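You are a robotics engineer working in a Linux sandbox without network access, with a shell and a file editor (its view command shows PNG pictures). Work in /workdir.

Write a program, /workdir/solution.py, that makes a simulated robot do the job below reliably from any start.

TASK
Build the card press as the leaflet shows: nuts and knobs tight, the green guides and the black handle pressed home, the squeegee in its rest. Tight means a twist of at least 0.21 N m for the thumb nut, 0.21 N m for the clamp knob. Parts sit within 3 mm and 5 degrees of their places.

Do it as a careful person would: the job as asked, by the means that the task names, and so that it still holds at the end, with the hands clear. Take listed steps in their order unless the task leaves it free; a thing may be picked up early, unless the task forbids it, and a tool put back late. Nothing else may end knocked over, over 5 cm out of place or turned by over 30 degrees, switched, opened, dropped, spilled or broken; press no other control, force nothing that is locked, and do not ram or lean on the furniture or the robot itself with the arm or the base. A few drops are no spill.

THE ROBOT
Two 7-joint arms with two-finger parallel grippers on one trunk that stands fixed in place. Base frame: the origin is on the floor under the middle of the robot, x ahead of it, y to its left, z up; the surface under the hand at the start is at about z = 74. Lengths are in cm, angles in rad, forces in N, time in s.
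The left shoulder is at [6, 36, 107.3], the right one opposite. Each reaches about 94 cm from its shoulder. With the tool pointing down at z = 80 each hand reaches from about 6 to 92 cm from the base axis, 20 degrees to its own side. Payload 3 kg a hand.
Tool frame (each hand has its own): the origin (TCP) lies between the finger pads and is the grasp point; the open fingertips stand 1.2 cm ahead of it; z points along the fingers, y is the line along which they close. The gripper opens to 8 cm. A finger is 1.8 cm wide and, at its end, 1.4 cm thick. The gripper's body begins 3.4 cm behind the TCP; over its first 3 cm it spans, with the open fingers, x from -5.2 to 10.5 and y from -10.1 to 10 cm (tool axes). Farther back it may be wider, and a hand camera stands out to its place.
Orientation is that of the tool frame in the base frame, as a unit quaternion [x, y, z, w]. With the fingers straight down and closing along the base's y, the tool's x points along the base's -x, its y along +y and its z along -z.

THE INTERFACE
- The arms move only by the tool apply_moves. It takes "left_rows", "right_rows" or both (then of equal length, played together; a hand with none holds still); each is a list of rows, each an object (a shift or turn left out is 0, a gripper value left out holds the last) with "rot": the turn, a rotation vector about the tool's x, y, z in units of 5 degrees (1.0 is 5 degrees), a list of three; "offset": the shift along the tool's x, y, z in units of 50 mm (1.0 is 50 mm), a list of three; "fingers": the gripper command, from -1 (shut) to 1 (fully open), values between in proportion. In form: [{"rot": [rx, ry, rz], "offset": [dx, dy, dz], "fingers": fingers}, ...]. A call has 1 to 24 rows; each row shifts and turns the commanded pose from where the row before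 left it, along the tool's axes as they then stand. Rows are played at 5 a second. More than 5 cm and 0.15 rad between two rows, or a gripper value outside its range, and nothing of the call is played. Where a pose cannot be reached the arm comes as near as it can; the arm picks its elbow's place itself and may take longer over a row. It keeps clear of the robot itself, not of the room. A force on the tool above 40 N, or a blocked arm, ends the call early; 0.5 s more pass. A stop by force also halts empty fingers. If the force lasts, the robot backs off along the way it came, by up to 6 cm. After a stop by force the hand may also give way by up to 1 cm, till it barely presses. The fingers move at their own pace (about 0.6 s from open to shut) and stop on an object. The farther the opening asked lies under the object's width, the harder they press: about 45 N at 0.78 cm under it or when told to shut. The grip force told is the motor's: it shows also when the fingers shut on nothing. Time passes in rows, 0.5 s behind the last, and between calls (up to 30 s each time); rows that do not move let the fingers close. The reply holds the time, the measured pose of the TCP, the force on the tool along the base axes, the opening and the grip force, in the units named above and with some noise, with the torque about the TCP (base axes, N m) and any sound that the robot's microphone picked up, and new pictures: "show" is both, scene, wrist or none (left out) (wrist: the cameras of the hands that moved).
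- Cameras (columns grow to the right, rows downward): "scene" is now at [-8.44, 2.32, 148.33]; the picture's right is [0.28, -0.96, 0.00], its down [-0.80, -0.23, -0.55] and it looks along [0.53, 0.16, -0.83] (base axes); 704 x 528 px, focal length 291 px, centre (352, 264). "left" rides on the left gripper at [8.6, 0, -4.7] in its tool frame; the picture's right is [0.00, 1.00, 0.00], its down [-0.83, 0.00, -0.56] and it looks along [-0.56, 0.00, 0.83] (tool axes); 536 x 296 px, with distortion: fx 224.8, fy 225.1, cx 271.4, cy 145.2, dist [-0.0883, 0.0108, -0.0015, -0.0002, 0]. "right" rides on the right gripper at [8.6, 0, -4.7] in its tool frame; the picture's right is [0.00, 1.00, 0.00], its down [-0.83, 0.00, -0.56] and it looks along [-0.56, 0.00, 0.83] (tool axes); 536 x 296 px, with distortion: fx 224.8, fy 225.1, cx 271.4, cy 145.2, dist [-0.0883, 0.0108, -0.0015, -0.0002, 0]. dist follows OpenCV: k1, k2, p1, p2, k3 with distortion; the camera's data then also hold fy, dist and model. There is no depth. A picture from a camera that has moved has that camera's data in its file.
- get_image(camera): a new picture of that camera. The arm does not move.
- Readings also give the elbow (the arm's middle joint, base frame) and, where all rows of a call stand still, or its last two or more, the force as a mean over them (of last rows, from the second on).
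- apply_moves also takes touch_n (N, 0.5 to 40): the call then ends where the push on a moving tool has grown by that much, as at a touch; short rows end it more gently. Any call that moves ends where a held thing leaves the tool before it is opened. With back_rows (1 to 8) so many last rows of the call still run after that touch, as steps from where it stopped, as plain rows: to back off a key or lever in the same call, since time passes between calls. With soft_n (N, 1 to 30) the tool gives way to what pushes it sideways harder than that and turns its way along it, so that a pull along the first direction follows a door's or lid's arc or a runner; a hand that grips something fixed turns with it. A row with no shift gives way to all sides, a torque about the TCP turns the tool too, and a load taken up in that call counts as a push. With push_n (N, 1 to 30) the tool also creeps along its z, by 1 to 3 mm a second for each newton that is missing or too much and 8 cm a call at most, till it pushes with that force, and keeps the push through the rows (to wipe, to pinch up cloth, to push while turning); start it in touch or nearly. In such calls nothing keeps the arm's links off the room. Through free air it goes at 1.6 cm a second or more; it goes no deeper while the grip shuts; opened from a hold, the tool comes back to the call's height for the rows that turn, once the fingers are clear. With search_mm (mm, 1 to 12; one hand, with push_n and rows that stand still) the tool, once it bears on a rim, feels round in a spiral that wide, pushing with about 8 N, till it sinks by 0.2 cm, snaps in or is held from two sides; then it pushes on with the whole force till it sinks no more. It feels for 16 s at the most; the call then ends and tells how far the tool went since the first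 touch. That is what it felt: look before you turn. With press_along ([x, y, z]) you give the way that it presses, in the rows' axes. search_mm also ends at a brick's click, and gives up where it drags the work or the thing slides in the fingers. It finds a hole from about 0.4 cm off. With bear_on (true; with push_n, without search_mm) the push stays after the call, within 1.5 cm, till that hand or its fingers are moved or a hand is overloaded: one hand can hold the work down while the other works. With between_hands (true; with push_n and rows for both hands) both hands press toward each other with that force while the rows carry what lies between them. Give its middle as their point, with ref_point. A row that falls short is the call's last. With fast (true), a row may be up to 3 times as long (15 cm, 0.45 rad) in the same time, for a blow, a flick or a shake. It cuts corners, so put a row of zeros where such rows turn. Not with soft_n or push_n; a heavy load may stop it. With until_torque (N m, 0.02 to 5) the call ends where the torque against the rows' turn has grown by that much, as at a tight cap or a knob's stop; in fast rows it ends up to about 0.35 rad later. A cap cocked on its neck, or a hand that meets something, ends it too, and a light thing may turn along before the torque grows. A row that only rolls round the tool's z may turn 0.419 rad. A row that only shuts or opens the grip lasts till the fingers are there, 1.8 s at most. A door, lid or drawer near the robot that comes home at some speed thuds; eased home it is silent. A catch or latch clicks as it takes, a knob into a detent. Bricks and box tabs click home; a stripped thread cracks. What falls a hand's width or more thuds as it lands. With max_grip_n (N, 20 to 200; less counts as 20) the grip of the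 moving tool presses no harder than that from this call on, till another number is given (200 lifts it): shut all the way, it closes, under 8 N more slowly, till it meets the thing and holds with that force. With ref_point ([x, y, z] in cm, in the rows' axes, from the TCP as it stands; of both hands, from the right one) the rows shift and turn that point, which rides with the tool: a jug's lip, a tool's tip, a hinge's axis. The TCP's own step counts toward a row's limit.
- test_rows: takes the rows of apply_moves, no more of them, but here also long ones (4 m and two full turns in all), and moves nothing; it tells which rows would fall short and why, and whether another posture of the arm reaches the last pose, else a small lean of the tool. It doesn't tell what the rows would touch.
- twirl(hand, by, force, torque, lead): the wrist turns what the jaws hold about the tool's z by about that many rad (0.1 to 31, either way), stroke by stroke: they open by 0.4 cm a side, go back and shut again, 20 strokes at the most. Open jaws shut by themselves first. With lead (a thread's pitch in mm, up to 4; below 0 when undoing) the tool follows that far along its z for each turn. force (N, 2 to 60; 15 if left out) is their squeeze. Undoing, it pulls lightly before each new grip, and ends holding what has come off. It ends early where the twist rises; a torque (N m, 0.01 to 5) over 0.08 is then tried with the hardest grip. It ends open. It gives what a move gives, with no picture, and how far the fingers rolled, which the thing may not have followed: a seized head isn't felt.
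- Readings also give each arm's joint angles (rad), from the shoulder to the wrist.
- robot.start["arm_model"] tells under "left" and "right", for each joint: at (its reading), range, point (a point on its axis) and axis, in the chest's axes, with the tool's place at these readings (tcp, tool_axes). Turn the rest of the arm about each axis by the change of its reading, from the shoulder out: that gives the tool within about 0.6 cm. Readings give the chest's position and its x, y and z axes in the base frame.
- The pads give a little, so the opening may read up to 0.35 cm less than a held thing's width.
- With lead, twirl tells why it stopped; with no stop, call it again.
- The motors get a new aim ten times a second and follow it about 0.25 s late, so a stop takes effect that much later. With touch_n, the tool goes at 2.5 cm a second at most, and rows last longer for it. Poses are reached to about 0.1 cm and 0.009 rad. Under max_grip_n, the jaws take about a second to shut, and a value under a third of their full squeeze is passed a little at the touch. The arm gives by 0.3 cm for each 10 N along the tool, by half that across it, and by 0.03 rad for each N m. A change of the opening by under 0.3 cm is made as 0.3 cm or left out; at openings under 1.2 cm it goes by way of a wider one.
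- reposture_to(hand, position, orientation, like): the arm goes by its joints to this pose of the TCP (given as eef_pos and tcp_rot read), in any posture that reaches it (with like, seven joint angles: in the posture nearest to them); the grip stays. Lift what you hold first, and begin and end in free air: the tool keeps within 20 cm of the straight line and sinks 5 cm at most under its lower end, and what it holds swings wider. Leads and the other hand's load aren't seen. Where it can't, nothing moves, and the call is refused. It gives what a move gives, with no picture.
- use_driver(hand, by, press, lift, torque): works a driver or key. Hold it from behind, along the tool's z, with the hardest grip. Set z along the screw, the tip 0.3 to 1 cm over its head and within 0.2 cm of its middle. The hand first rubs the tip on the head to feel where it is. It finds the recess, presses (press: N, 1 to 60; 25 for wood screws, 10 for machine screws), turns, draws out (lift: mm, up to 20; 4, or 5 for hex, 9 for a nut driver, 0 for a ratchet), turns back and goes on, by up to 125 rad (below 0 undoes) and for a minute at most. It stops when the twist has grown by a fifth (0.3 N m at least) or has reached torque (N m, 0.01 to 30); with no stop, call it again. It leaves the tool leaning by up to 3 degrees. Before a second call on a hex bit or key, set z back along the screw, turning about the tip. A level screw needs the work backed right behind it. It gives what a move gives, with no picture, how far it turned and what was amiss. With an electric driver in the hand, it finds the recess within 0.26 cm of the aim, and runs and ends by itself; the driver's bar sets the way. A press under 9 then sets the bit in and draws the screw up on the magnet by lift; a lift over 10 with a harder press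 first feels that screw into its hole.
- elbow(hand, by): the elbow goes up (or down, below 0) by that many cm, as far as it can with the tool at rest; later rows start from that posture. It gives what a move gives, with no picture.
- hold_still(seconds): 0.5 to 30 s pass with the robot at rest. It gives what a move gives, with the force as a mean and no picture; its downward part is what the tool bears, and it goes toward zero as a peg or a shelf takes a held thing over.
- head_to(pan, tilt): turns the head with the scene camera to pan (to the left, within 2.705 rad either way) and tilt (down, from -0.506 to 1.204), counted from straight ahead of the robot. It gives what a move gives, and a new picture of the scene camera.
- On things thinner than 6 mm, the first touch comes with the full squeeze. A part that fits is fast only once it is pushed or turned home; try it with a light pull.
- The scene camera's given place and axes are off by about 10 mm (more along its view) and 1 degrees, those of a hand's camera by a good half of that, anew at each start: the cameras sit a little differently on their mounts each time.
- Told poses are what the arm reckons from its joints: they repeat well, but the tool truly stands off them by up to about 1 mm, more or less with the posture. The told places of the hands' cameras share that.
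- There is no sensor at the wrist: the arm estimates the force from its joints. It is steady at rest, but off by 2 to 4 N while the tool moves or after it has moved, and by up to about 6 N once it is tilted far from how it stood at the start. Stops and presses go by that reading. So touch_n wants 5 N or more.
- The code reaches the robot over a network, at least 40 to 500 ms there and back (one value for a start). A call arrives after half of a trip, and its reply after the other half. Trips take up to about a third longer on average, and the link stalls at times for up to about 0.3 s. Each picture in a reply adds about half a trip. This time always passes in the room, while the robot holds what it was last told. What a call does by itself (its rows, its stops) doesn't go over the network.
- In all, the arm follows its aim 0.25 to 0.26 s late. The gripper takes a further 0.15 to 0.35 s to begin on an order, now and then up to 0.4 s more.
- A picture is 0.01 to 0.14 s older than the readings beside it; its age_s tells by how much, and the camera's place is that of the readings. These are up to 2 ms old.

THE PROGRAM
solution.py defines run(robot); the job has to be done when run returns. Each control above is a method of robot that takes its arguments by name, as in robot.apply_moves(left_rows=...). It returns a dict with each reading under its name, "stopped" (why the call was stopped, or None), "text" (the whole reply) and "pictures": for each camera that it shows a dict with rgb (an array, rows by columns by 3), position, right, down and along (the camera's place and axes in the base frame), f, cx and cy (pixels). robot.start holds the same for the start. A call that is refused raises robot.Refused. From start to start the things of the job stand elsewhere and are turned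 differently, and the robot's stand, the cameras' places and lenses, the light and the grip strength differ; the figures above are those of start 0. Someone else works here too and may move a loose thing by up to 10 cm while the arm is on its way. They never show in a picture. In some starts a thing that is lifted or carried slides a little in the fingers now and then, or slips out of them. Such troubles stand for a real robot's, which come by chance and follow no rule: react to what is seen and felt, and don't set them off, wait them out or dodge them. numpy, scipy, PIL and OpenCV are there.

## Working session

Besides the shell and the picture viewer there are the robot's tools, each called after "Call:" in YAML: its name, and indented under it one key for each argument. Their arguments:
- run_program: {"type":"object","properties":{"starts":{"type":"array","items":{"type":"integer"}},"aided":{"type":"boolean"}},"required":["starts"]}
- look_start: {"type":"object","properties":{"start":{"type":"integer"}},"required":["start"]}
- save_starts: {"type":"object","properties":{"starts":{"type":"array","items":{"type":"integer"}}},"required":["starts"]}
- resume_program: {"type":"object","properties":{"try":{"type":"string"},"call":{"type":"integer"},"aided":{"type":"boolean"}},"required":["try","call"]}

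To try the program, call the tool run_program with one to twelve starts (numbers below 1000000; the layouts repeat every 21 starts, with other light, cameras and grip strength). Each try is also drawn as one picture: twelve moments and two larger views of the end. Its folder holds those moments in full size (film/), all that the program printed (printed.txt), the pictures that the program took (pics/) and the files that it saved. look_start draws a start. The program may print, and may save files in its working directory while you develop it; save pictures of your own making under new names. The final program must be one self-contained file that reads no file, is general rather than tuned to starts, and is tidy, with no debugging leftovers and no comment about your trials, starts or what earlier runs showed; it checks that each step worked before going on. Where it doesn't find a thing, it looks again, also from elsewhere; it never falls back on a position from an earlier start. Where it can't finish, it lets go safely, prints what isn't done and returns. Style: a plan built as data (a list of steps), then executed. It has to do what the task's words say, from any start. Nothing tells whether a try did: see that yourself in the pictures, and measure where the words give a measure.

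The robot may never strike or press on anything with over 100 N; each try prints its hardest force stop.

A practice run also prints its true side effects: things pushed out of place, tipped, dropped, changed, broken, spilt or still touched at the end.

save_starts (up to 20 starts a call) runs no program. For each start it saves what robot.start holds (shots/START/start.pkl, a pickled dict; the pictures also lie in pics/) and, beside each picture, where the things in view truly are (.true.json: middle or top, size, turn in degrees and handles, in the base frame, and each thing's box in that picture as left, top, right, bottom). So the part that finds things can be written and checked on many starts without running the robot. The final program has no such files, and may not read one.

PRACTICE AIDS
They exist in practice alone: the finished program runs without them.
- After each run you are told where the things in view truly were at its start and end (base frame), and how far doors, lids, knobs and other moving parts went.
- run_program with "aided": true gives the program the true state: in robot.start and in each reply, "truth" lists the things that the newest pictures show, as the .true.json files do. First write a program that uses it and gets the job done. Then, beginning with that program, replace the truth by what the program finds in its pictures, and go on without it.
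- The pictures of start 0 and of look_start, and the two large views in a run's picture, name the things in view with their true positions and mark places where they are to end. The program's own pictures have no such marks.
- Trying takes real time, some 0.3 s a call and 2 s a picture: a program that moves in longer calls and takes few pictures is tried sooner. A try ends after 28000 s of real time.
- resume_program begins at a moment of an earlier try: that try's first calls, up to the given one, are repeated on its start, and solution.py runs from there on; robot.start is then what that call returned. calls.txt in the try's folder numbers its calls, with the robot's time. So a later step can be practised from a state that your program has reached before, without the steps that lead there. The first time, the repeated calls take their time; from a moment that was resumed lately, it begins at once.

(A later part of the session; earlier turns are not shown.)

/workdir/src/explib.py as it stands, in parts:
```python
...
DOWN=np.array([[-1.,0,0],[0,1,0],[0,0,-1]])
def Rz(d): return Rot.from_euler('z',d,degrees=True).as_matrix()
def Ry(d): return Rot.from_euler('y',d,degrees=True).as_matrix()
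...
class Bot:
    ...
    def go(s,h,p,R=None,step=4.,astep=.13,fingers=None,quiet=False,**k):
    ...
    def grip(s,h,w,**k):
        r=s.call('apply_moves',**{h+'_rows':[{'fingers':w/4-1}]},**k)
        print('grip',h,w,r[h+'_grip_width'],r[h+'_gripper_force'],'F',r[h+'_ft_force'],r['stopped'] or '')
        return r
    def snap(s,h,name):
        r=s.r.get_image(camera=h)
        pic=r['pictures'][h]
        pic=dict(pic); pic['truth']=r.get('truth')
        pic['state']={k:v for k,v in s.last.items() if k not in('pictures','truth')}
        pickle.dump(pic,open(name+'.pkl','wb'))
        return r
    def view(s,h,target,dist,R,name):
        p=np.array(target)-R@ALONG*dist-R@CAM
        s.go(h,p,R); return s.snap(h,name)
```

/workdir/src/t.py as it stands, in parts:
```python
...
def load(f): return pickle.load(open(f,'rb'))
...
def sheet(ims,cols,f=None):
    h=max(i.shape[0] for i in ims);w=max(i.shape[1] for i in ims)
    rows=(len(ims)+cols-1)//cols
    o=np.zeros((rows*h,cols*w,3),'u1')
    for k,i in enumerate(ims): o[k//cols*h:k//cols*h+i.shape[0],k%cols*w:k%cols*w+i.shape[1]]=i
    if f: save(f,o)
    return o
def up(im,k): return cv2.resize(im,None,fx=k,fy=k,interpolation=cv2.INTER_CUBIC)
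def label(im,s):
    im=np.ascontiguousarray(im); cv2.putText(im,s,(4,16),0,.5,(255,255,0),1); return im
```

View /workdir/v/l0.png

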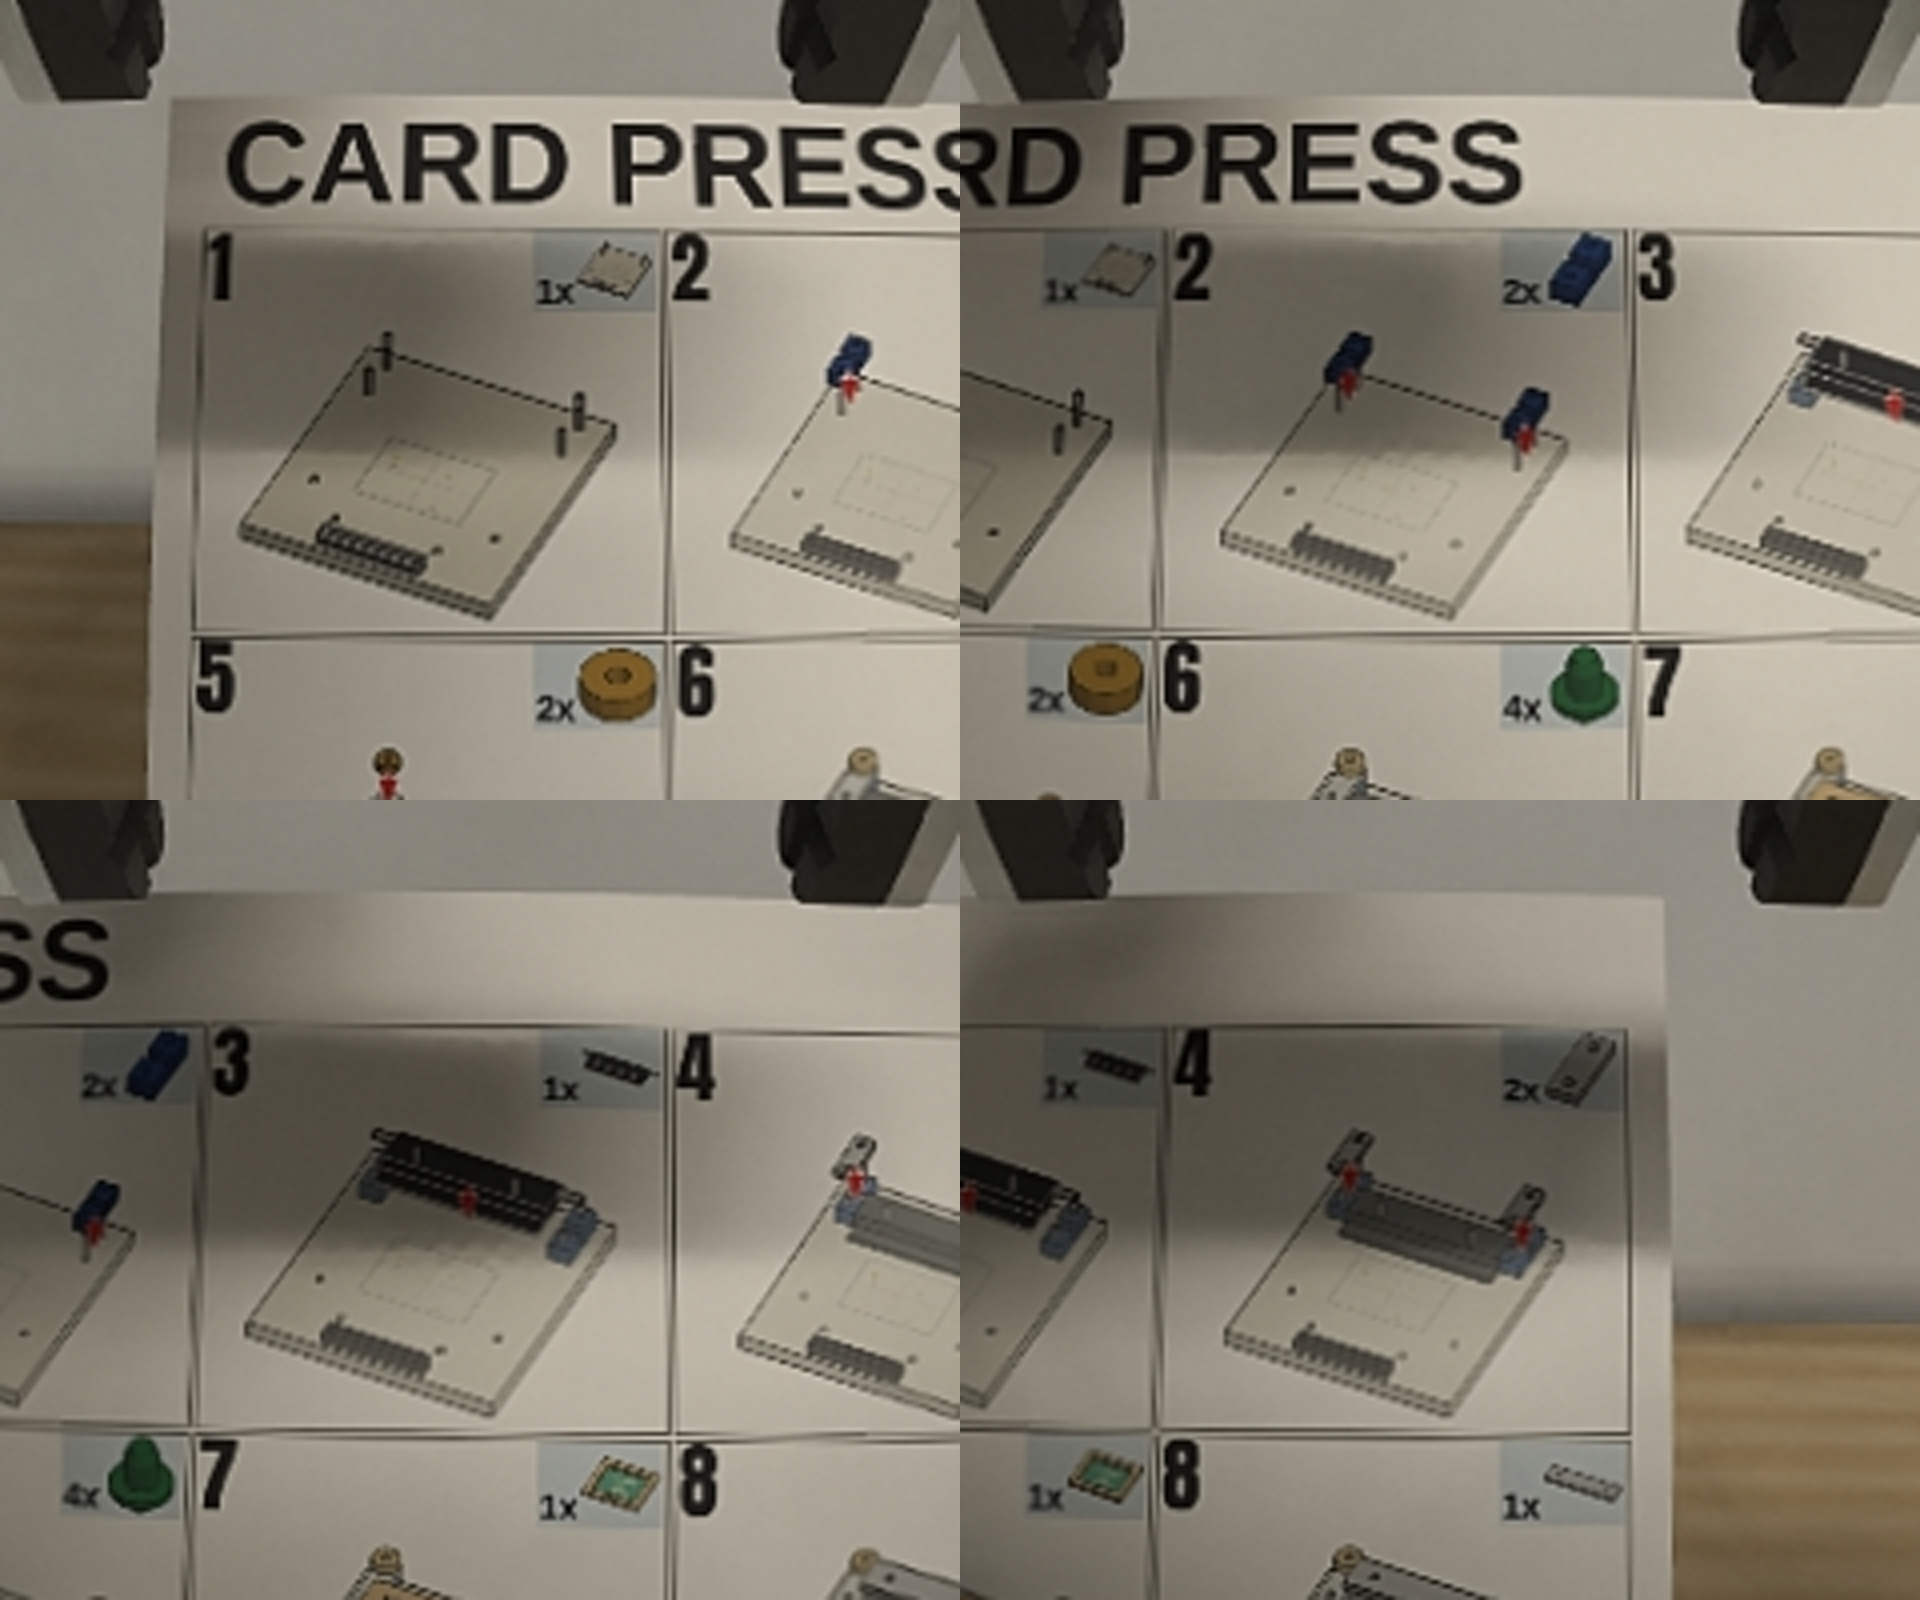

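View /workdir/v/l1.png

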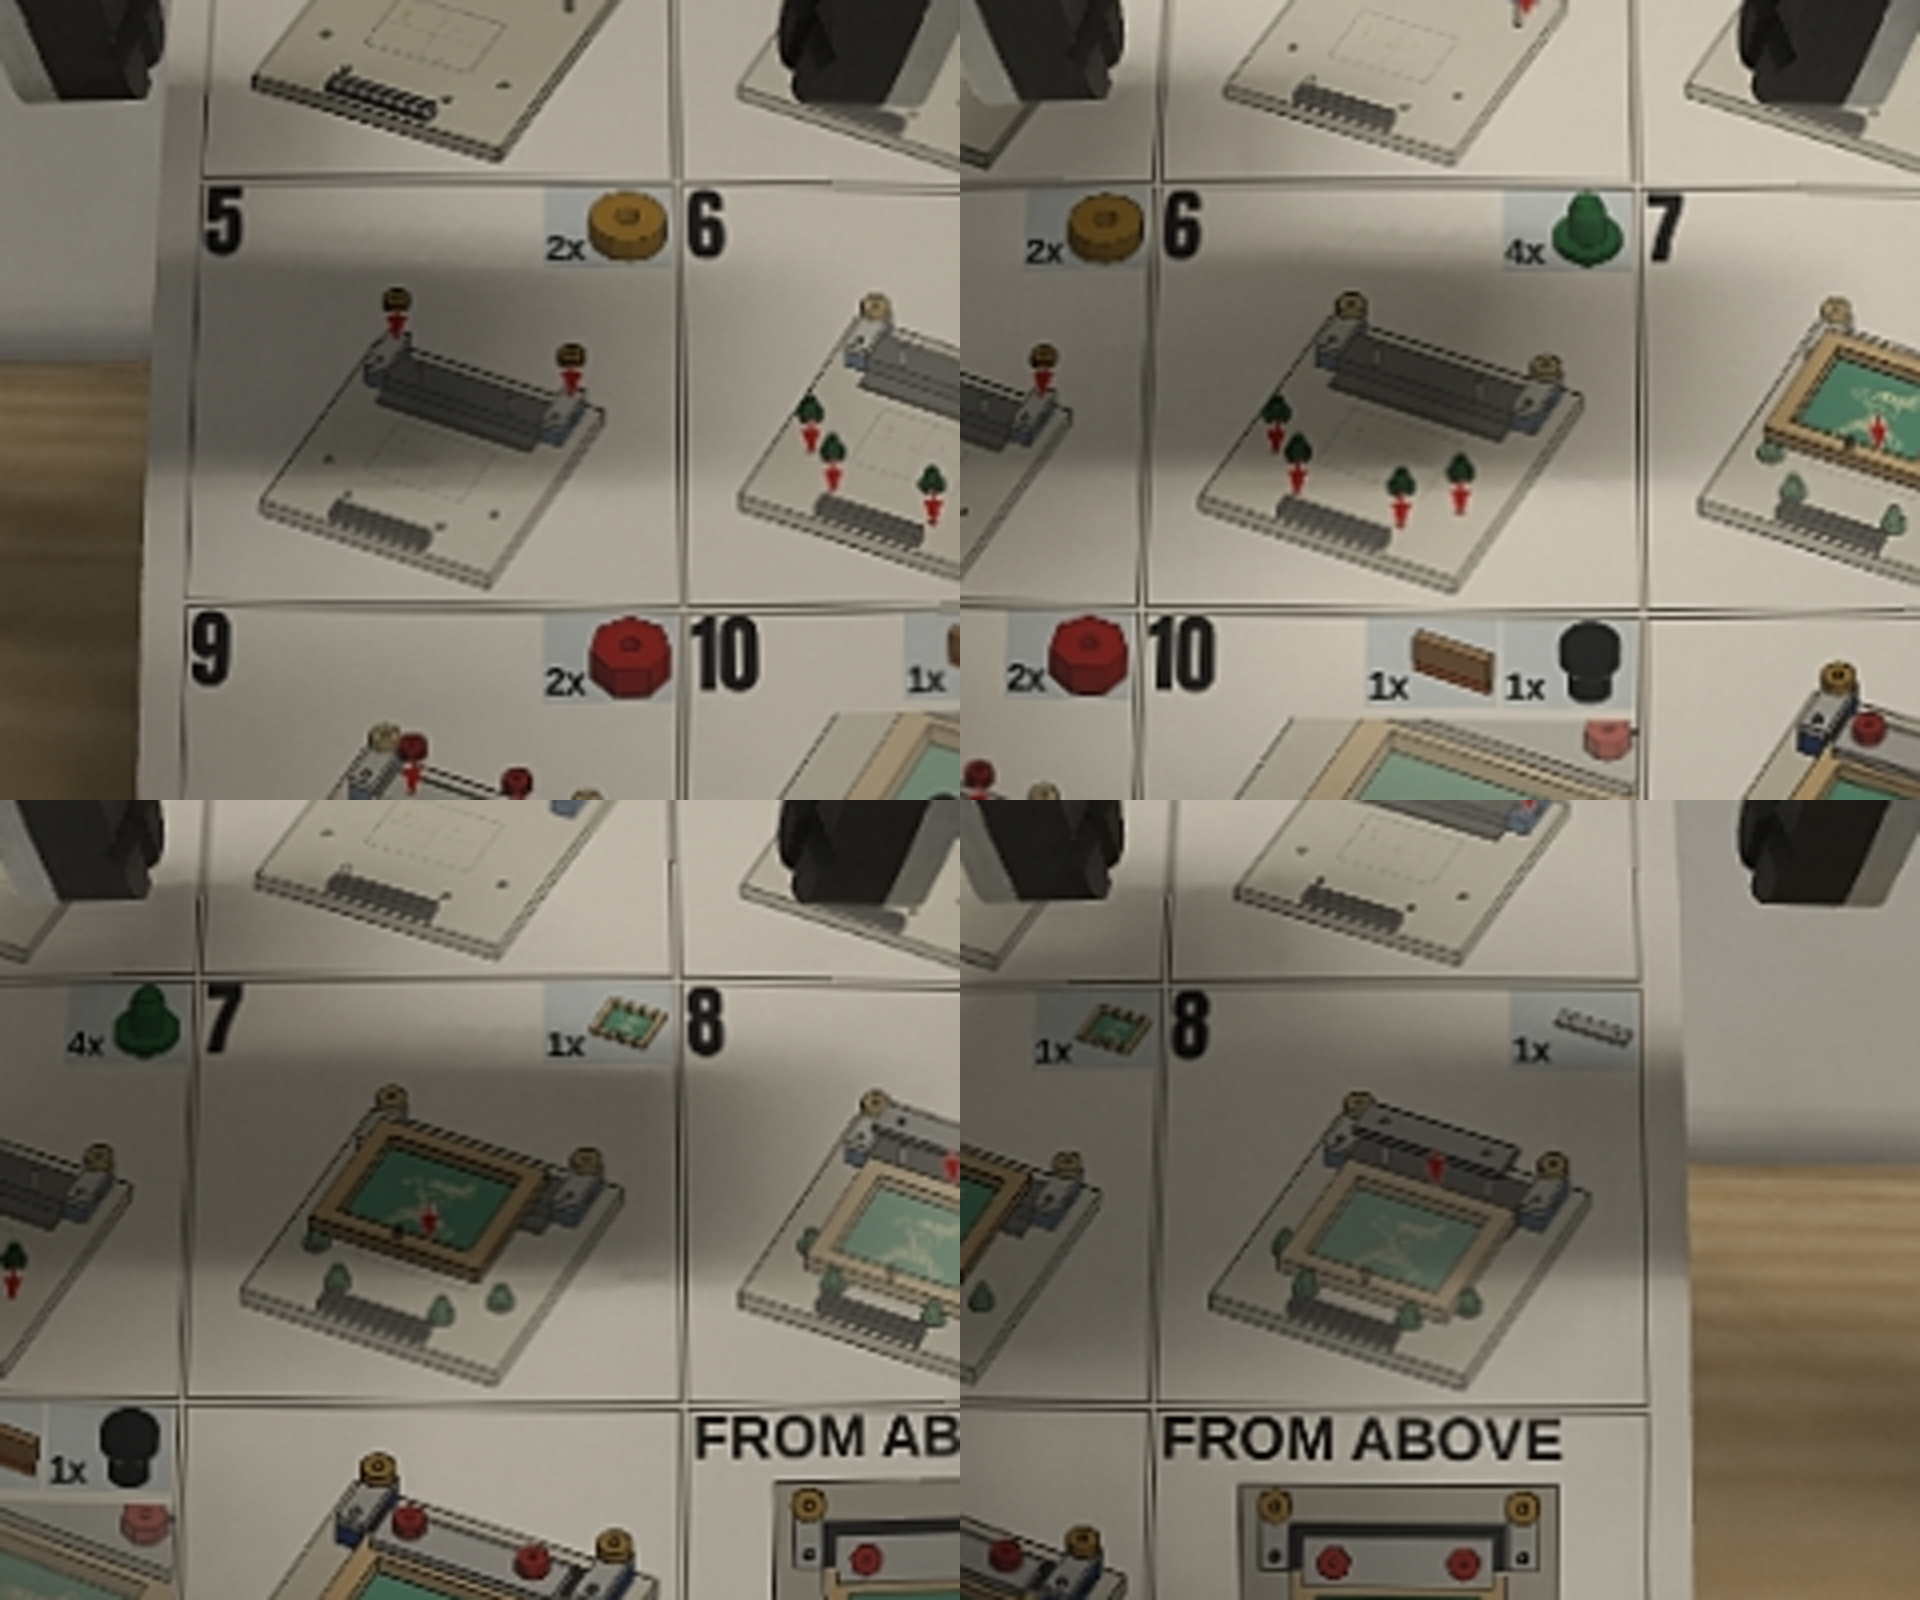

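View /workdir/v/l2.png

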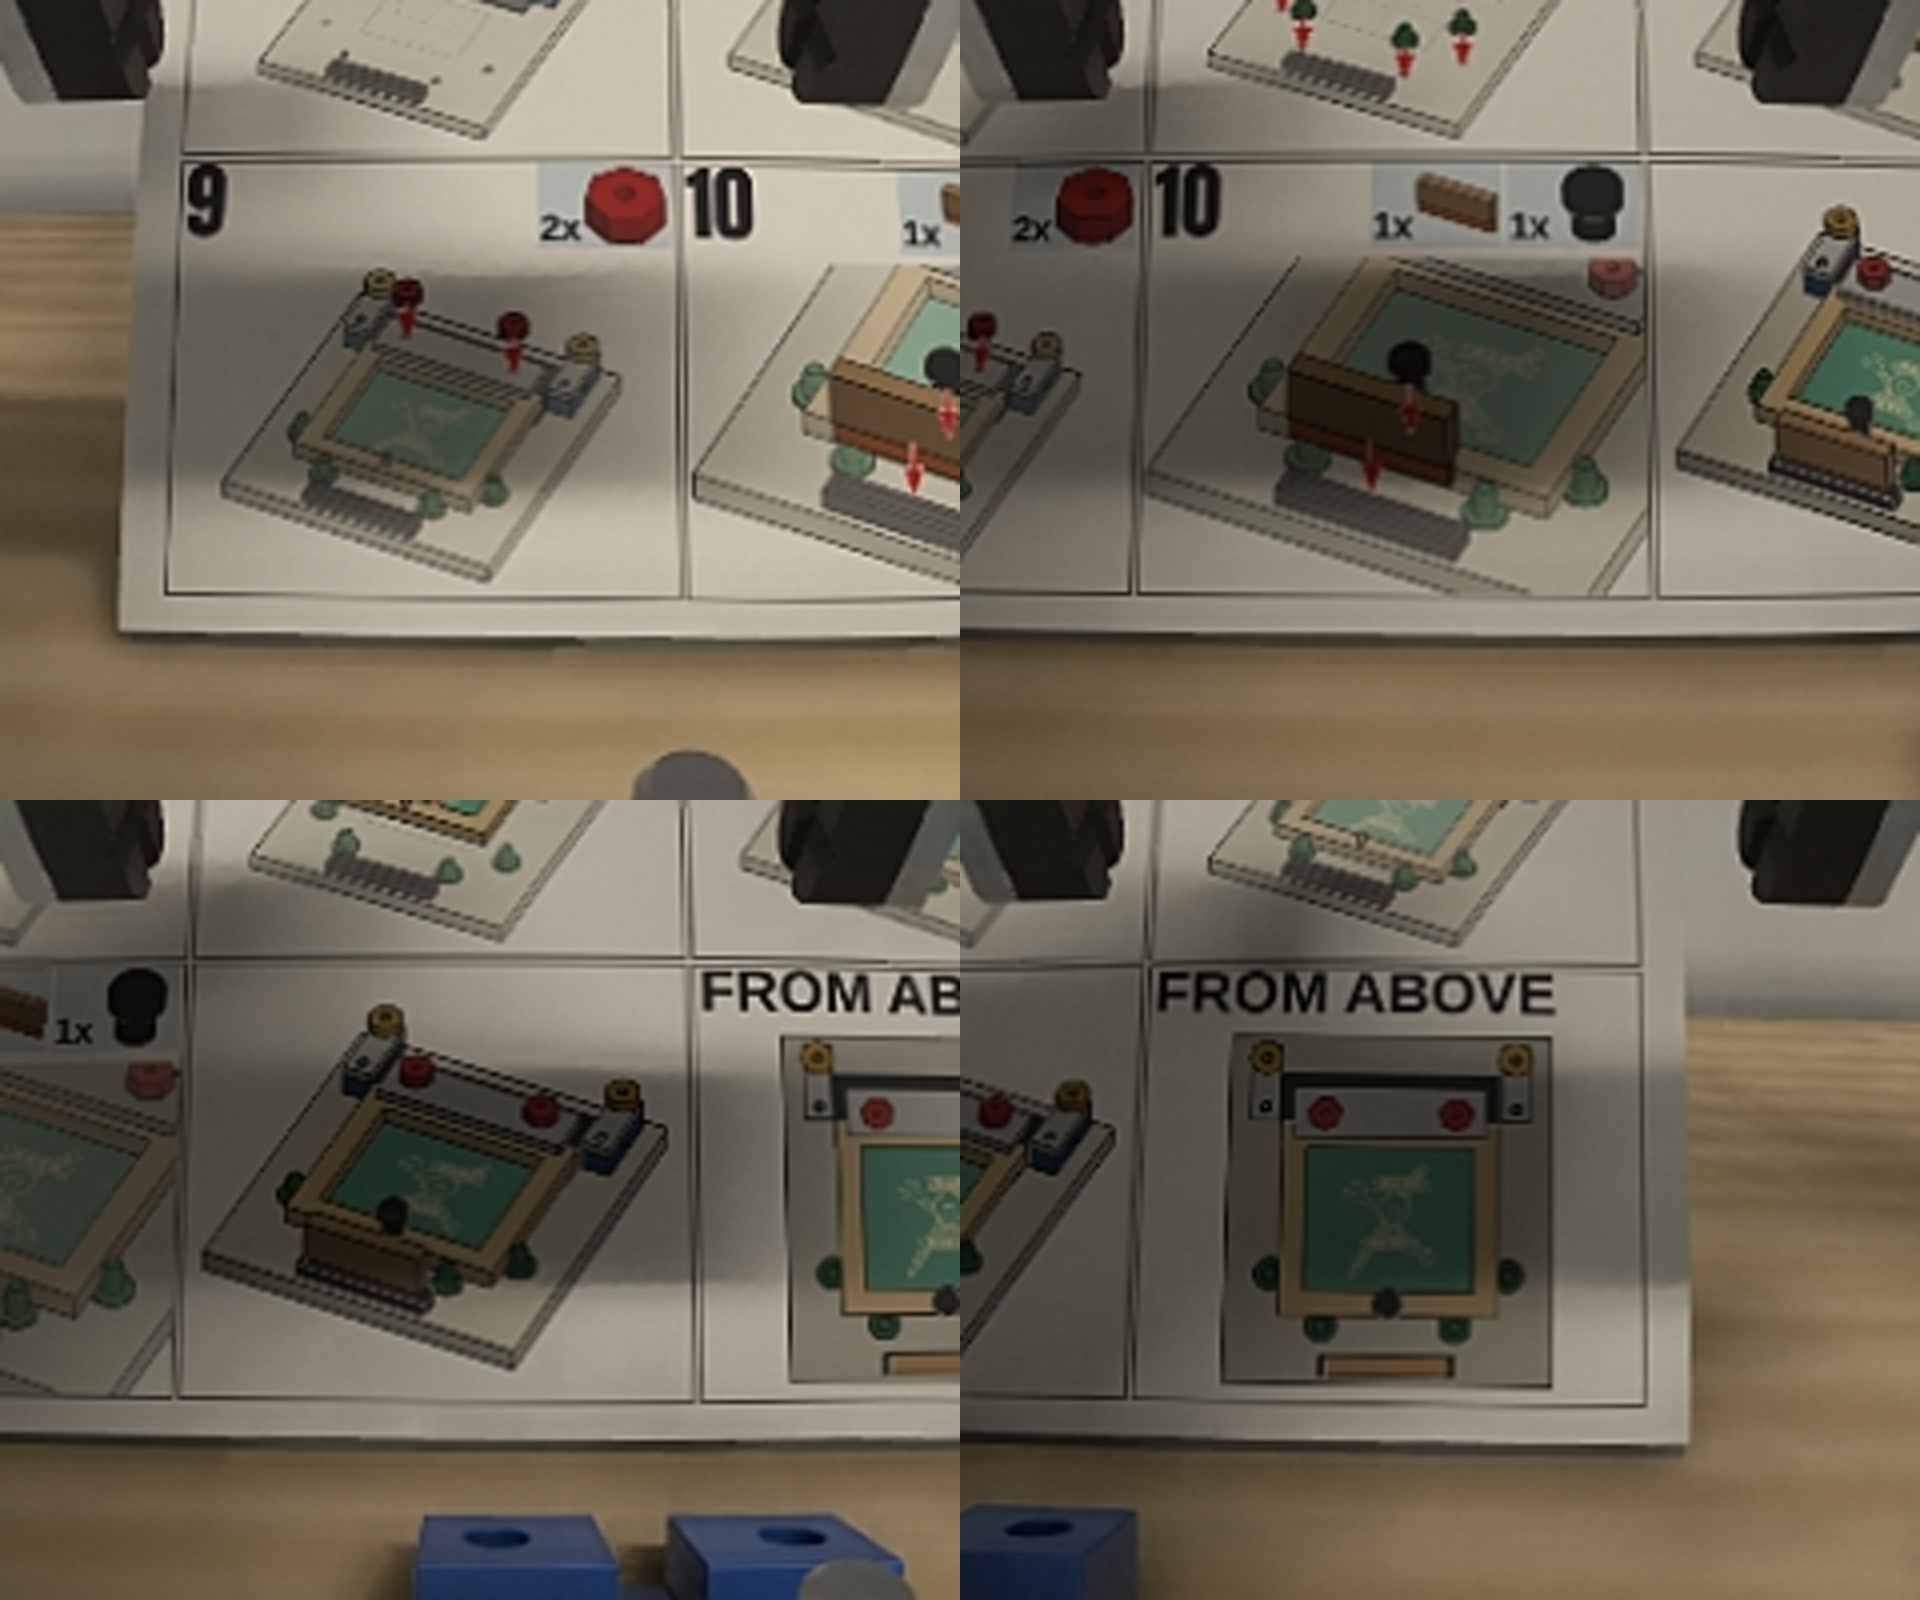

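View /workdir/runs/004_start0/film.png

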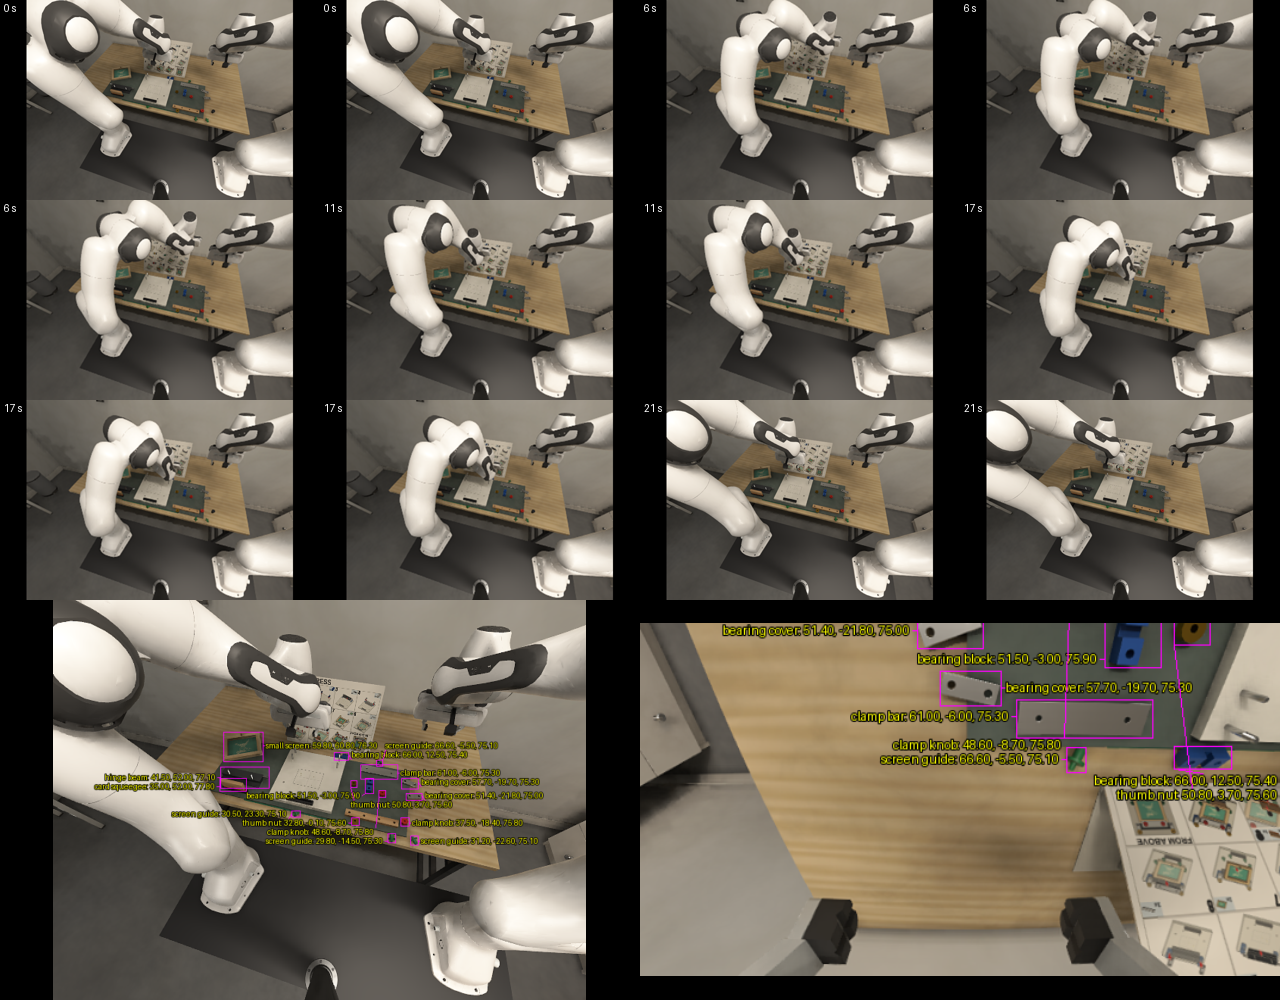

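```bash
cd /workdir/src; python3 -c "
from t import *
from scipy.spatial.transform import Rotation as Rot
np.set_printoptions(precision=4,suppress=True,linewidth=200)
for f in sorted(glob.glob('../runs/004_start0/leaf*.pkl'))[::2]:
    p=load(f);s=p['state'];R=Rot.from_quat(s['left_tcp_rot']).as_matrix()
    print(R.T@(p['position']-s['left_eef_pos']),R.T@p['right'],R.T@p['along'],p['age_s'])
for k in range(8):
  s=load(f'../shots/{k}/start.pkl')
  for h in('left','right'):
    p=s['pictures'][h];R=Rot.from_quat(s[h+'_tcp_rot']).as_matrix()
    print(k,R.T@(p['position']-s[h+'_eef_pos']),R.T@p['right'],R.T@p['along'],p['f'],p['fy'],p['cx'],p['cy'],p['dist'])
"
cd /workdir; cat src/explib.py > solution.py; cat >> solution.py <<'EOF'
def run(robot):
    b=Bot(robot)
    b.go('right',[45,-35,102],DOWN)
    k=0
    for yaw,pit,d,t in [(0,0,25,[45,24,76]),(0,20,25,[48,24,76]),(0,34,30,[48,24,76]),(-50,10,22,[42,24,76]),(-90,10,22,[42,24,76]),(0,0,17,[39,24,76]),(50,10,22,[42,24,76]),(90,10,22,[46,24,76]),(0,0,16,[58,24,78]),(-90,0,14,[59,35,78]),(0,25,14,[35,24,77]),(-90,0,14,[35,30,77])]:
        b.view('left',t,d,Rz(yaw)@Ry(pit)@DOWN,f'base{k:02d}');k+=1
    k=0
    for yaw,pit,d,t in [(0,0,17,[35,52,79]),(0,30,18,[39,52,78]),(-90,0,14,[35,57,79]),(-90,0,15,[41.5,62,78]),(-90,30,16,[41.5,52,78]),(-150,0,18,[41.5,52,78]),(-80,0,20,[50,52,78]),(0,30,20,[59.8,60.8,77]),(0,0,20,[59.8,60.8,77]),(-60,0,13,[66,64,77])]:
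        b.view('left',t,d,Rz(yaw)@Ry(pit)@DOWN,f'lft{k:02d}');k+=1
    b.go('left',[45,55,102],DOWN)
    k=0
    for yaw,pit,d,t in [(0,0,25,[45,24,76]),(0,20,25,[48,24,76]),(-30,10,22,[42,24,76]),(50,10,22,[42,24,76]),(90,10,22,[42,24,76]),(140,10,22,[42,24,76])]:
        b.view('right',t,d,Rz(yaw)@Ry(pit)@DOWN,f'rbase{k:02d}');k+=1
    b.go('right',[45,0,95],DOWN)
    k=0
    for t in [[50.8,3.7,75.6],[51.5,-3,75.9],[48.6,-8.7,75.8],[61,-6,75.3],[57.7,-19.7,75.3],[39.5,-26.5,75.5],[31.2,-22.6,75.1],[29.8,-14.5,75.3],[35.5,-6,76]]:
        for yaw,pit,d in [(0,0,14),(90,0,14),(45,30,14)]:
            b.view('right',t,d,Rz(yaw)@Ry(pit)@DOWN,f'part{k:02d}');k+=1
    b.go('right',[45,-10,100],DOWN)
    for w in (8,4,2,0):
        b.grip('right',w); b.snap('right',f'fing{w}')
EOF
```

```text
[ 8.6509  0.1553 -4.7466] [ 0.0017  1.     -0.0015] [-0.5642  0.0021  0.8257] 0.048
[ 8.6865  0.0595 -4.7855] [-0.0018  1.      0.0012] [-0.5621 -0.0021  0.8271] 0.035
[ 8.6611  0.0355 -4.77  ] [ 0.0005  1.     -0.0016] [-0.5622  0.0017  0.827 ] 0.052
[ 8.6109  0.2292 -4.7748] [-0.0003  1.     -0.0017] [-0.5616  0.0014  0.8274] 0.044
[ 8.6662  0.09   -4.7614] [-0.      1.     -0.0002] [-0.5622  0.0001  0.827 ] 0.024
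[ 8.6529  0.0492 -4.7609] [-0.0015  1.      0.0026] [-0.5625 -0.003   0.8268] 0.044
0 [ 8.64  0.1  -4.77] [ 0.0008  1.     -0.0007] [-0.5624  0.0011  0.8268] 224.8 225.1 271.4 145.2 [-0.0883  0.0108 -0.0015 -0.0002  0.    ]
0 [ 8.45 -0.03 -4.78] [ 0.0007  1.     -0.0003] [-0.5626  0.0007  0.8268] 224.8 225.1 271.4 145.2 [-0.0883  0.0108 -0.0015 -0.0002  0.    ]
1 [ 8.6798  0.1174 -4.77  ] [-0.0006  1.      0.0002] [-0.5624 -0.0005  0.8268] 224.8 225.1 271.4 145.2 [-0.0883  0.0108 -0.0015 -0.0002  0.    ]
1 [ 8.4696 -0.0031 -4.7831] [-0.0015  1.     -0.0003] [-0.5627 -0.0006  0.8267] 224.8 225.1 271.4 145.2 [-0.0883  0.0108 -0.0015 -0.0002  0.    ]
2 [ 8.67  0.1  -4.79] [ 0.0003  1.     -0.0016] [-0.5615  0.0015  0.8274] 224.8 225.1 271.4 145.2 [-0.0883  0.0108 -0.0015 -0.0002  0.    ]
2 [ 8.4501 -0.0531 -4.79  ] [-0.0014  1.     -0.0013] [-0.5615  0.0003  0.8275] 224.8 225.1 271.4 145.2 [-0.0883  0.0108 -0.0015 -0.0002  0.    ]
3 [ 8.6798  0.1274 -4.79  ] [0.0005 1.     0.0022] [-0.5624 -0.0014  0.8269] 224.8 225.1 271.4 145.2 [-0.0883  0.0108 -0.0015 -0.0002  0.    ]
3 [ 8.46 -0.05 -4.79] [0.0012 1.     0.0019] [-0.5625 -0.0009  0.8267] 224.8 225.1 271.4 145.2 [-0.0883  0.0108 -0.0015 -0.0002  0.    ]
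4 [ 8.6796  0.14   -4.7827] [0.0003 1.     0.0029] [-0.5623 -0.0022  0.8269] 224.8 225.1 271.4 145.2 [-0.0883  0.0108 -0.0015 -0.0002  0.    ]
4 [ 8.4405 -0.03   -4.7769] [0.0002 1.     0.0022] [-0.5609 -0.0017  0.8279] 224.8 225.1 271.4 145.2 [-0.0883  0.0108 -0.0015 -0.0002  0.    ]
5 [ 8.68  0.12 -4.81] [-0.0012  1.      0.0009] [-0.5629 -0.0015  0.8265] 224.8 225.1 271.4 145.2 [-0.0883  0.0108 -0.0015 -0.0002  0.    ]
5 [ 8.4295 -0.09   -4.7532] [-0.      1.      0.0018] [-0.5629 -0.0015  0.8266] 224.8 225.1 271.4 145.2 [-0.0883  0.0108 -0.0015 -0.0002  0.    ]
6 [ 8.6898  0.1174 -4.79  ] [-0.0019  1.      0.    ] [-0.5628 -0.001   0.8266] 224.8 225.1 271.4 145.2 [-0.0883  0.0108 -0.0015 -0.0002  0.    ]
6 [ 8.4501 -0.0431 -4.78  ] [-0.0022  1.      0.0008] [-0.5621 -0.0018  0.827 ] 224.8 225.1 271.4 145.2 [-0.0883  0.0108 -0.0015 -0.0002  0.    ]
7 [ 8.6805  0.14   -4.7774] [0.0009 1.     0.0015] [-0.5614 -0.0007  0.8275] 224.8 225.1 271.4 145.2 [-0.0883  0.0108 -0.0015 -0.0002  0.    ]
7 [ 8.47   -0.0105 -4.77  ] [0.0013 1.     0.0022] [-0.5619 -0.0011  0.8272] 224.8 225.1 271.4 145.2 [-0.0883  0.0108 -0.0015 -0.0002  0.    ]
```

Call:
run_program:
  starts: [0]
  aided: true

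```text
start 0: the program ran to its end; ended at 162 s after 122 calls; force stops 0; side effects: none; picture: runs/005_start0/film.png
truly, at the start (base frame, cm): bearing block middle [66.0, 12.5, 75.4], turned 0.0 degrees; bearing cover middle [51.4, -21.8, 75.0], turned 18.0 degrees; bearing block middle [51.5, -3.0, 75.9], turned -90.0 degrees; bearing cover middle [57.7, -19.7, 75.3], turned -13.0 degrees; hinge beam middle [41.5, 52.0, 77.1], turned -90.0 degrees; small screen middle [59.8, 60.8, 76.3], turned 119.0 degrees; clamp bar middle [61.0, -6.0, 75.3], turned -90.0 degrees; card squeegee middle [35.0, 52.0, 77.8], turned -90.0 degrees; thumb nut middle [50.8, 3.7, 75.6], turned 5.0 degrees; thumb nut middle [32.8, -0.1, 75.6], turned -38.0 degrees; clamp knob middle [37.5, -18.4, 75.8], turned 109.0 degrees; clamp knob middle [48.6, -8.7, 75.8], turned -62.0 degrees; screen guide middle [30.5, 23.3, 75.1], turned -154.0 degrees; screen guide middle [31.2, -22.6, 75.1], turned -159.0 degrees; screen guide middle [66.6, -5.5, 75.1], turned 129.0 degrees; screen guide middle [29.8, -14.5, 75.3], turned -176.0 degrees
truly, at the end (base frame, cm): bearing block middle [66.0, 12.5, 75.4], turned 0.0 degrees; bearing cover middle [51.4, -21.8, 75.0], turned 17.0 degrees; bearing block middle [45.4, -3.4, 75.9], turned -88.0 degrees; bearing cover middle [57.7, -19.7, 75.3], turned -13.0 degrees; hinge beam middle [41.5, 52.0, 77.1], turned -90.0 degrees; small screen middle [59.8, 60.8, 76.3], turned 119.0 degrees; clamp bar middle [61.0, -6.0, 75.3], turned -90.0 degrees; card squeegee middle [35.0, 52.0, 77.8], turned -90.0 degrees; thumb nut middle [50.8, 3.7, 75.6], turned 5.0 degrees; thumb nut middle [32.8, -0.1, 75.6], turned -38.0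 degrees; clamp knob middle [37.5, -18.4, 75.8], turned 109.0 degrees; clamp knob middle [48.6, -8.7, 75.8], turned -62.0 degrees; screen guide middle [30.5, 23.3, 75.1], turned -154.0 degrees; screen guide middle [31.2, -22.6, 75.1], turned -159.0 degrees; screen guide middle [66.6, -5.5, 75.1], turned 129.0 degrees; screen guide middle [29.8, -14.5, 75.3], turned -176.0 degrees
ght [54.38 -0.12 81.49] err [-0.01 -0.04 -0.05] [ 0.3  -0.06 -0.41] F [0.3, -1.8, -0.3] t 96.3 
go right [49.33 -8.7  82.68] err [-0.05 -0.01  0.08] [0.11 0.   0.23] F [-0.3, 0.4, -0.8] t 98.7 
go right [48.6  -7.97 82.68] err [ 0.1   0.01 -0.1 ] [-0.16  0.    0.08] F [1.9, 0.1, -0.8] t 102.0 
go right [51.48 -5.82 81.39] err [-0.05  0.02  0.04] [-0.09 -0.04  0.08] F [0.7, -1.3, 0.0] t 104.5 
go right [61.73 -6.   82.18] err [ 0.03 -0.03  0.  ] [-0.23  0.23 -0.11] F [1.0, -0.6, -0.3] t 106.8 
go right [61.   -5.27 82.18] err [-0.01 -0.04 -0.12] [ 0.16 -0.    0.16] F [0.0, -1.2, -0.5] t 110.1 
go right [63.88 -3.12 80.89] err [-0.07  0.02  0.1 ] [ 0.2  -0.38 -0.37] F [-0.3, -1.3, -0.1] t 112.5 
go right [ 58.43 -19.7   82.18] err [ 0.13 -0.05  0.07] [0.11 0.11 0.23] F [0.9, 0.9, -0.6] t 114.8 
go right [ 57.7  -18.97  82.18] err [-0.03  0.07 -0.12] [-0.32  0.    0.4 ] F [0.5, -0.8, -1.5] t 118.1 
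go right [ 60.58 -16.82  80.89] err [ 0.01 -0.06  0.04] [ 0.15  0.24 -0.55] F [1.2, 0.4, 0.2] t 120.4 
go right [ 40.23 -26.5   82.38] err [ 0.04  0.03 -0.02] [-0.11  0.    0.  ] F [1.2, -0.3, -1.0] t 123.5 
go right [ 39.5  -25.77  82.38] err [-0.06 -0.09 -0.09] [0. 0. 0.] F [1.0, 0.6, -0.9] t 127.6 
go right [ 42.38 -23.62  81.09] err [-0.02  0.02  0.07] [-0.06 -0.18 -0.05] F [0.4, -0.7, 0.1] t 129.9 
go right [ 31.93 -22.6   81.98] err [ 0.   -0.06  0.01] [ 0.34  0.   -0.11] F [2.1, -0.8, -1.1] t 132.5 
go right [ 31.2  -21.87  81.98] err [0.07 0.02 0.02] [0.   0.16 0.32] F [0.0, -0.9, 0.1] t 135.9 
go right [ 34.08 -19.72  80.69] err [-0.03 -0.05 -0.02] [-0.23 -0.13 -0.14] F [-0.7, 0.0, 0.2] t 138.2 
go right [ 30.53 -14.5   82.18] err [ 0.03 -0.06  0.  ] [0.11 0.23 0.11] F [1.1, -0.6, -0.9] t 140.6 
go right [ 29.8  -13.77  82.18] err [-0.02  0.11 -0.03] [-0.08 -0.08  0.  ] F [0.5, -0.3, -0.9] t 143.9 
go right [ 32.68 -11.62  80.89] err [ 0.01  0.01 -0.  ] [-0.2   0.   -0.28] F [0.0, -1.5, 1.6] t 146.3 
go right [36.23 -6.   82.88] err [-0.09 -0.01  0.16] [ 0.46 -0.34  0.11] F [1.1, -0.1, -1.3] t 148.6 
go right [35.5  -5.27 82.88] err [ 0.08 -0.02  0.01] [0.   0.16 0.08] F [0.4, -1.0, -1.3] t 152.0 
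go right [38.38 -3.12 81.59] err [-0.05 -0.02 -0.05] [-0.3  -0.04 -0.25] F [0.5, 0.7, 1.0] t 154.3 
go right [ 45. -10. 100.] err [ 0.08 -0.11 -0.01] [0.34 0.23 0.  ] F [0.5, -0.7, 0.0] t 156.6 
grip right 8 8.01 0.1 F [0.4, -0.7, 0.0] 
grip right 4 3.99 0.0 F [0.3, -0.7, 0.0] 
grip right 2 2.01 0.2 F [0.3, -0.7, -0.1] 
grip right 0 0.0 35.1 F [0.3, -0.7, -0.1]
```

```bash
cd /workdir/src; head -42 ../runs/005_start0/printed.txt; python3 -c "
from t import *
def S(pat,cols,o,k=1,sl=np.s_[:,:]):
    fs=sum([sorted(glob.glob('../runs/005_start0/'+p)) for p in pat.split()],[])
    sheet([label(up(load(f)['rgb'][::-1,::-1][sl],k),os.path.basename(f)) for f in fs],cols,'../v/'+o)
S('base*',3,'a.png',1.2)
S('lft* fing2* fing0*',3,'b.png',1.2)
S('part*',6,'c.png',1.7,np.s_[58:238,170:360])
"
```

```text
go right [ 45. -35. 102.] err [-0.02  0.03 -0.05] [ 0.11 -0.23  0.  ] F [2.1, -0.2, -0.6] t 1.8 
go left [39.54 24.   91.97] err [-0.05  0.03  0.01] [ 0.   -0.11  0.11] F [-0.3, -0.2, 1.0] t 3.4 
go left [48.33 24.   92.87] err [ 0.1  -0.06 -0.03] [-0.04  0.15 -0.23] F [-2.4, 1.1, 0.8] t 4.8 
go left [52.38 24.   97.29] err [-0.1  -0.04  0.03] [ 0.18 -0.39  0.19] F [-2.2, 1.2, 0.2] t 5.9 
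go left [41.12 25.05 89.94] err [0.01 0.03 0.04] [-0.27  0.27 -0.47] F [0.0, -1.0, 0.8] t 8.2 
go left [42.   25.37 89.94] err [ 0.02  0.01 -0.01] [0.07 0.29 0.35] F [-2.0, 0.0, 1.2] t 10.2 
go left [38.04 24.   85.36] err [-0.06  0.08  0.03] [-0.11 -0.34  0.34] F [-1.4, -0.3, 1.2] t 13.5 
go left [41.12 22.95 89.94] err [ 0.01 -0.07  0.03] [ 0.06  0.02 -0.37] F [-1.2, 0.4, -1.1] t 15.6 
go left [46.   22.63 89.94] err [ 0.07  0.02 -0.09] [0.34 0.41 0.05] F [-2.9, -0.5, -0.1] t 17.6 
go left [57.6  24.   86.53] err [-0.    0.01 -0.01] [-0.11 -0.23 -0.34] F [-1.0, -1.3, 0.7] t 21.0 
go left [59.   34.27 84.88] err [-0.08 -0.1  -0.02] [-0.24  0.08  0.08] F [-1.2, -0.9, 1.7] t 24.4 
go left [38.56 24.   82.92] err [ 0.02  0.04 -0.  ] [ 0.32 -0.15  0.4 ] F [-1.0, 2.8, 1.2] t 27.7 
go left [35.   29.27 83.88] err [ 0.09 -0.   -0.1 ] [-0.08  0.08 -0.4 ] F [0.1, -1.8, 1.0] t 31.0 
go left [34.04 52.   88.36] err [-0.07  0.04 -0.05] [-0.34  0.23  0.11] F [-1.7, -0.7, 0.8] t 34.4 
go left [42.77 52.   87.58] err [0.03 0.04 0.04] [ 0.31 -0.34  0.27] F [-1.4, 2.7, 0.4] t 36.2 
go left [35.   56.27 85.88] err [-0.09 -0.    0.09] [-0.16 -0.   -0.32] F [0.8, -1.1, 1.5] t 39.5 
go left [41.5  61.84 85.7 ] err [ 0.07 -0.02 -0.05] [-0.24  0.24 -0.16] F [-2.3, -0.7, 0.5] t 40.9 
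go left [41.5  48.08 85.59] err [-0.01 -0.   -0.1 ] [ 0.74 -0.36  0.41] F [-1.8, -0.3, 1.1] t 42.6 
go left [42.82 52.76 88.18] err [ 0.1  -0.05 -0.03] [-0.36  0.02 -0.45] F [-0.6, -1.6, -0.2] t 45.3 
go left [49.54 54.61 89.84] err [ 0.05  0.13 -0.03] [0.06 0.25 0.39] F [-1.6, 0.9, -0.6] t 48.0 
go left [63.42 60.8  88.57] err [-0.07 -0.06  0.08] [-0.14 -0.09 -0.08] F [-3.0, 0.8, 0.6] t 51.2 
go left [57.15 60.8  88.84] err [ 0.11  0.01 -0.02] [ 0.23  0.11 -0.23] F [-1.7, 0.8, 0.6] t 53.6 
go left [66.64 62.88 83.05] err [-0.05 -0.02  0.  ] [-0.1   0.06 -0.  ] F [-2.0, -0.2, 0.4] t 56.9 
go left [ 45.  55. 102.] err [ 0.02 -0.1  -0.06] [ 0.23  0.   -0.11] F [-0.9, -0.5, 0.7] t 60.3 
go right [39.54 24.   91.97] err [ 0.1  -0.04  0.05] [0. 0. 0.] F [0.7, 0.1, -2.1] t 64.9 
go right [48.33 24.   92.87] err [-0.05 -0.01 -0.08] [0.17 0.04 0.32] F [1.9, -0.1, -0.7] t 66.3 
go right [40.81 24.69 89.94] err [0.11 0.02 0.07] [-0.04  0.24 -0.49] F [0.9, 0.1, -0.1] t 68.2 
go right [41.12 22.95 89.94] err [-0.04  0.01 -0.01] [-0.07 -0.15  0.16] F [1.8, -1.0, -1.6] t 71.2 
go right [42.   22.63 89.94] err [-0.06  0.03 -0.07] [-0.07  0.    0.  ] F [0.7, 0.1, -0.9] t 73.9 
go right [43.05 23.12 89.94] err [-0.   -0.05 -0.02] [-0.25  0.08  0.05] F [1.1, -1.3, -1.1] t 76.0 
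go right [45.  0. 95.] err [-0.04  0.08 -0.12] [ 0.34 -0.34 -0.34] F [0.5, -1.0, -1.5] t 80.7 
go right [51.53  3.7  82.48] err [-0.09 -0.04 -0.07] [-0.23  0.23  0.34] F [0.5, 0.4, -1.7] t 82.2 
go right [50.8   4.43 82.48] err [-0.05  0.06  0.13] [0.   0.   0.16] F [-0.3, -0.4, -2.3] t 85.8 
go right [53.68  6.58 81.19] err [ 0.04 -0.06  0.04] [ 0.34  0.23 -0.31] F [0.4, -1.4, -0.1] t 88.1 
go right [52.23 -3.   82.78] err [0.02 0.01 0.01] [ 0.   -0.23  0.23] F [0.9, 0.2, -0.6] t 90.6 
go right [51.5  -2.27 82.78] err [0.03 0.02 0.04] [-0.41 -0.24  0.16] F [2.1, -0.5, -0.4] t 93.9 
go right [54.38 -0.12 81.49] err [-0.01 -0.04 -0.05] [ 0.3  -0.06 -0.41] F [0.3, -1.8, -0.3] t 96.3 
go right [49.33 -8.7  82.68] err [-0.05 -0.01  0.08] [0.11 0.   0.23] F [-0.3, 0.4, -0.8] t 98.7 
go right [48.6  -7.97 82.68] err [ 0.1   0.01 -0.1 ] [-0.16  0.    0.08] F [1.9, 0.1, -0.8] t 102.0 
go right [51.48 -5.82 81.39] err [-0.05  0.02  0.04] [-0.09 -0.04  0.08] F [0.7, -1.3, 0.0] t 104.5 
go right [61.73 -6.   82.18] err [ 0.03 -0.03  0.  ] [-0.23  0.23 -0.11] F [1.0, -0.6, -0.3] t 106.8 
go right [61.   -5.27 82.18] err [-0.01 -0.04 -0.12] [ 0.16 -0.    0.16] F [0.0, -1.2, -0.5] t 110.1 
```

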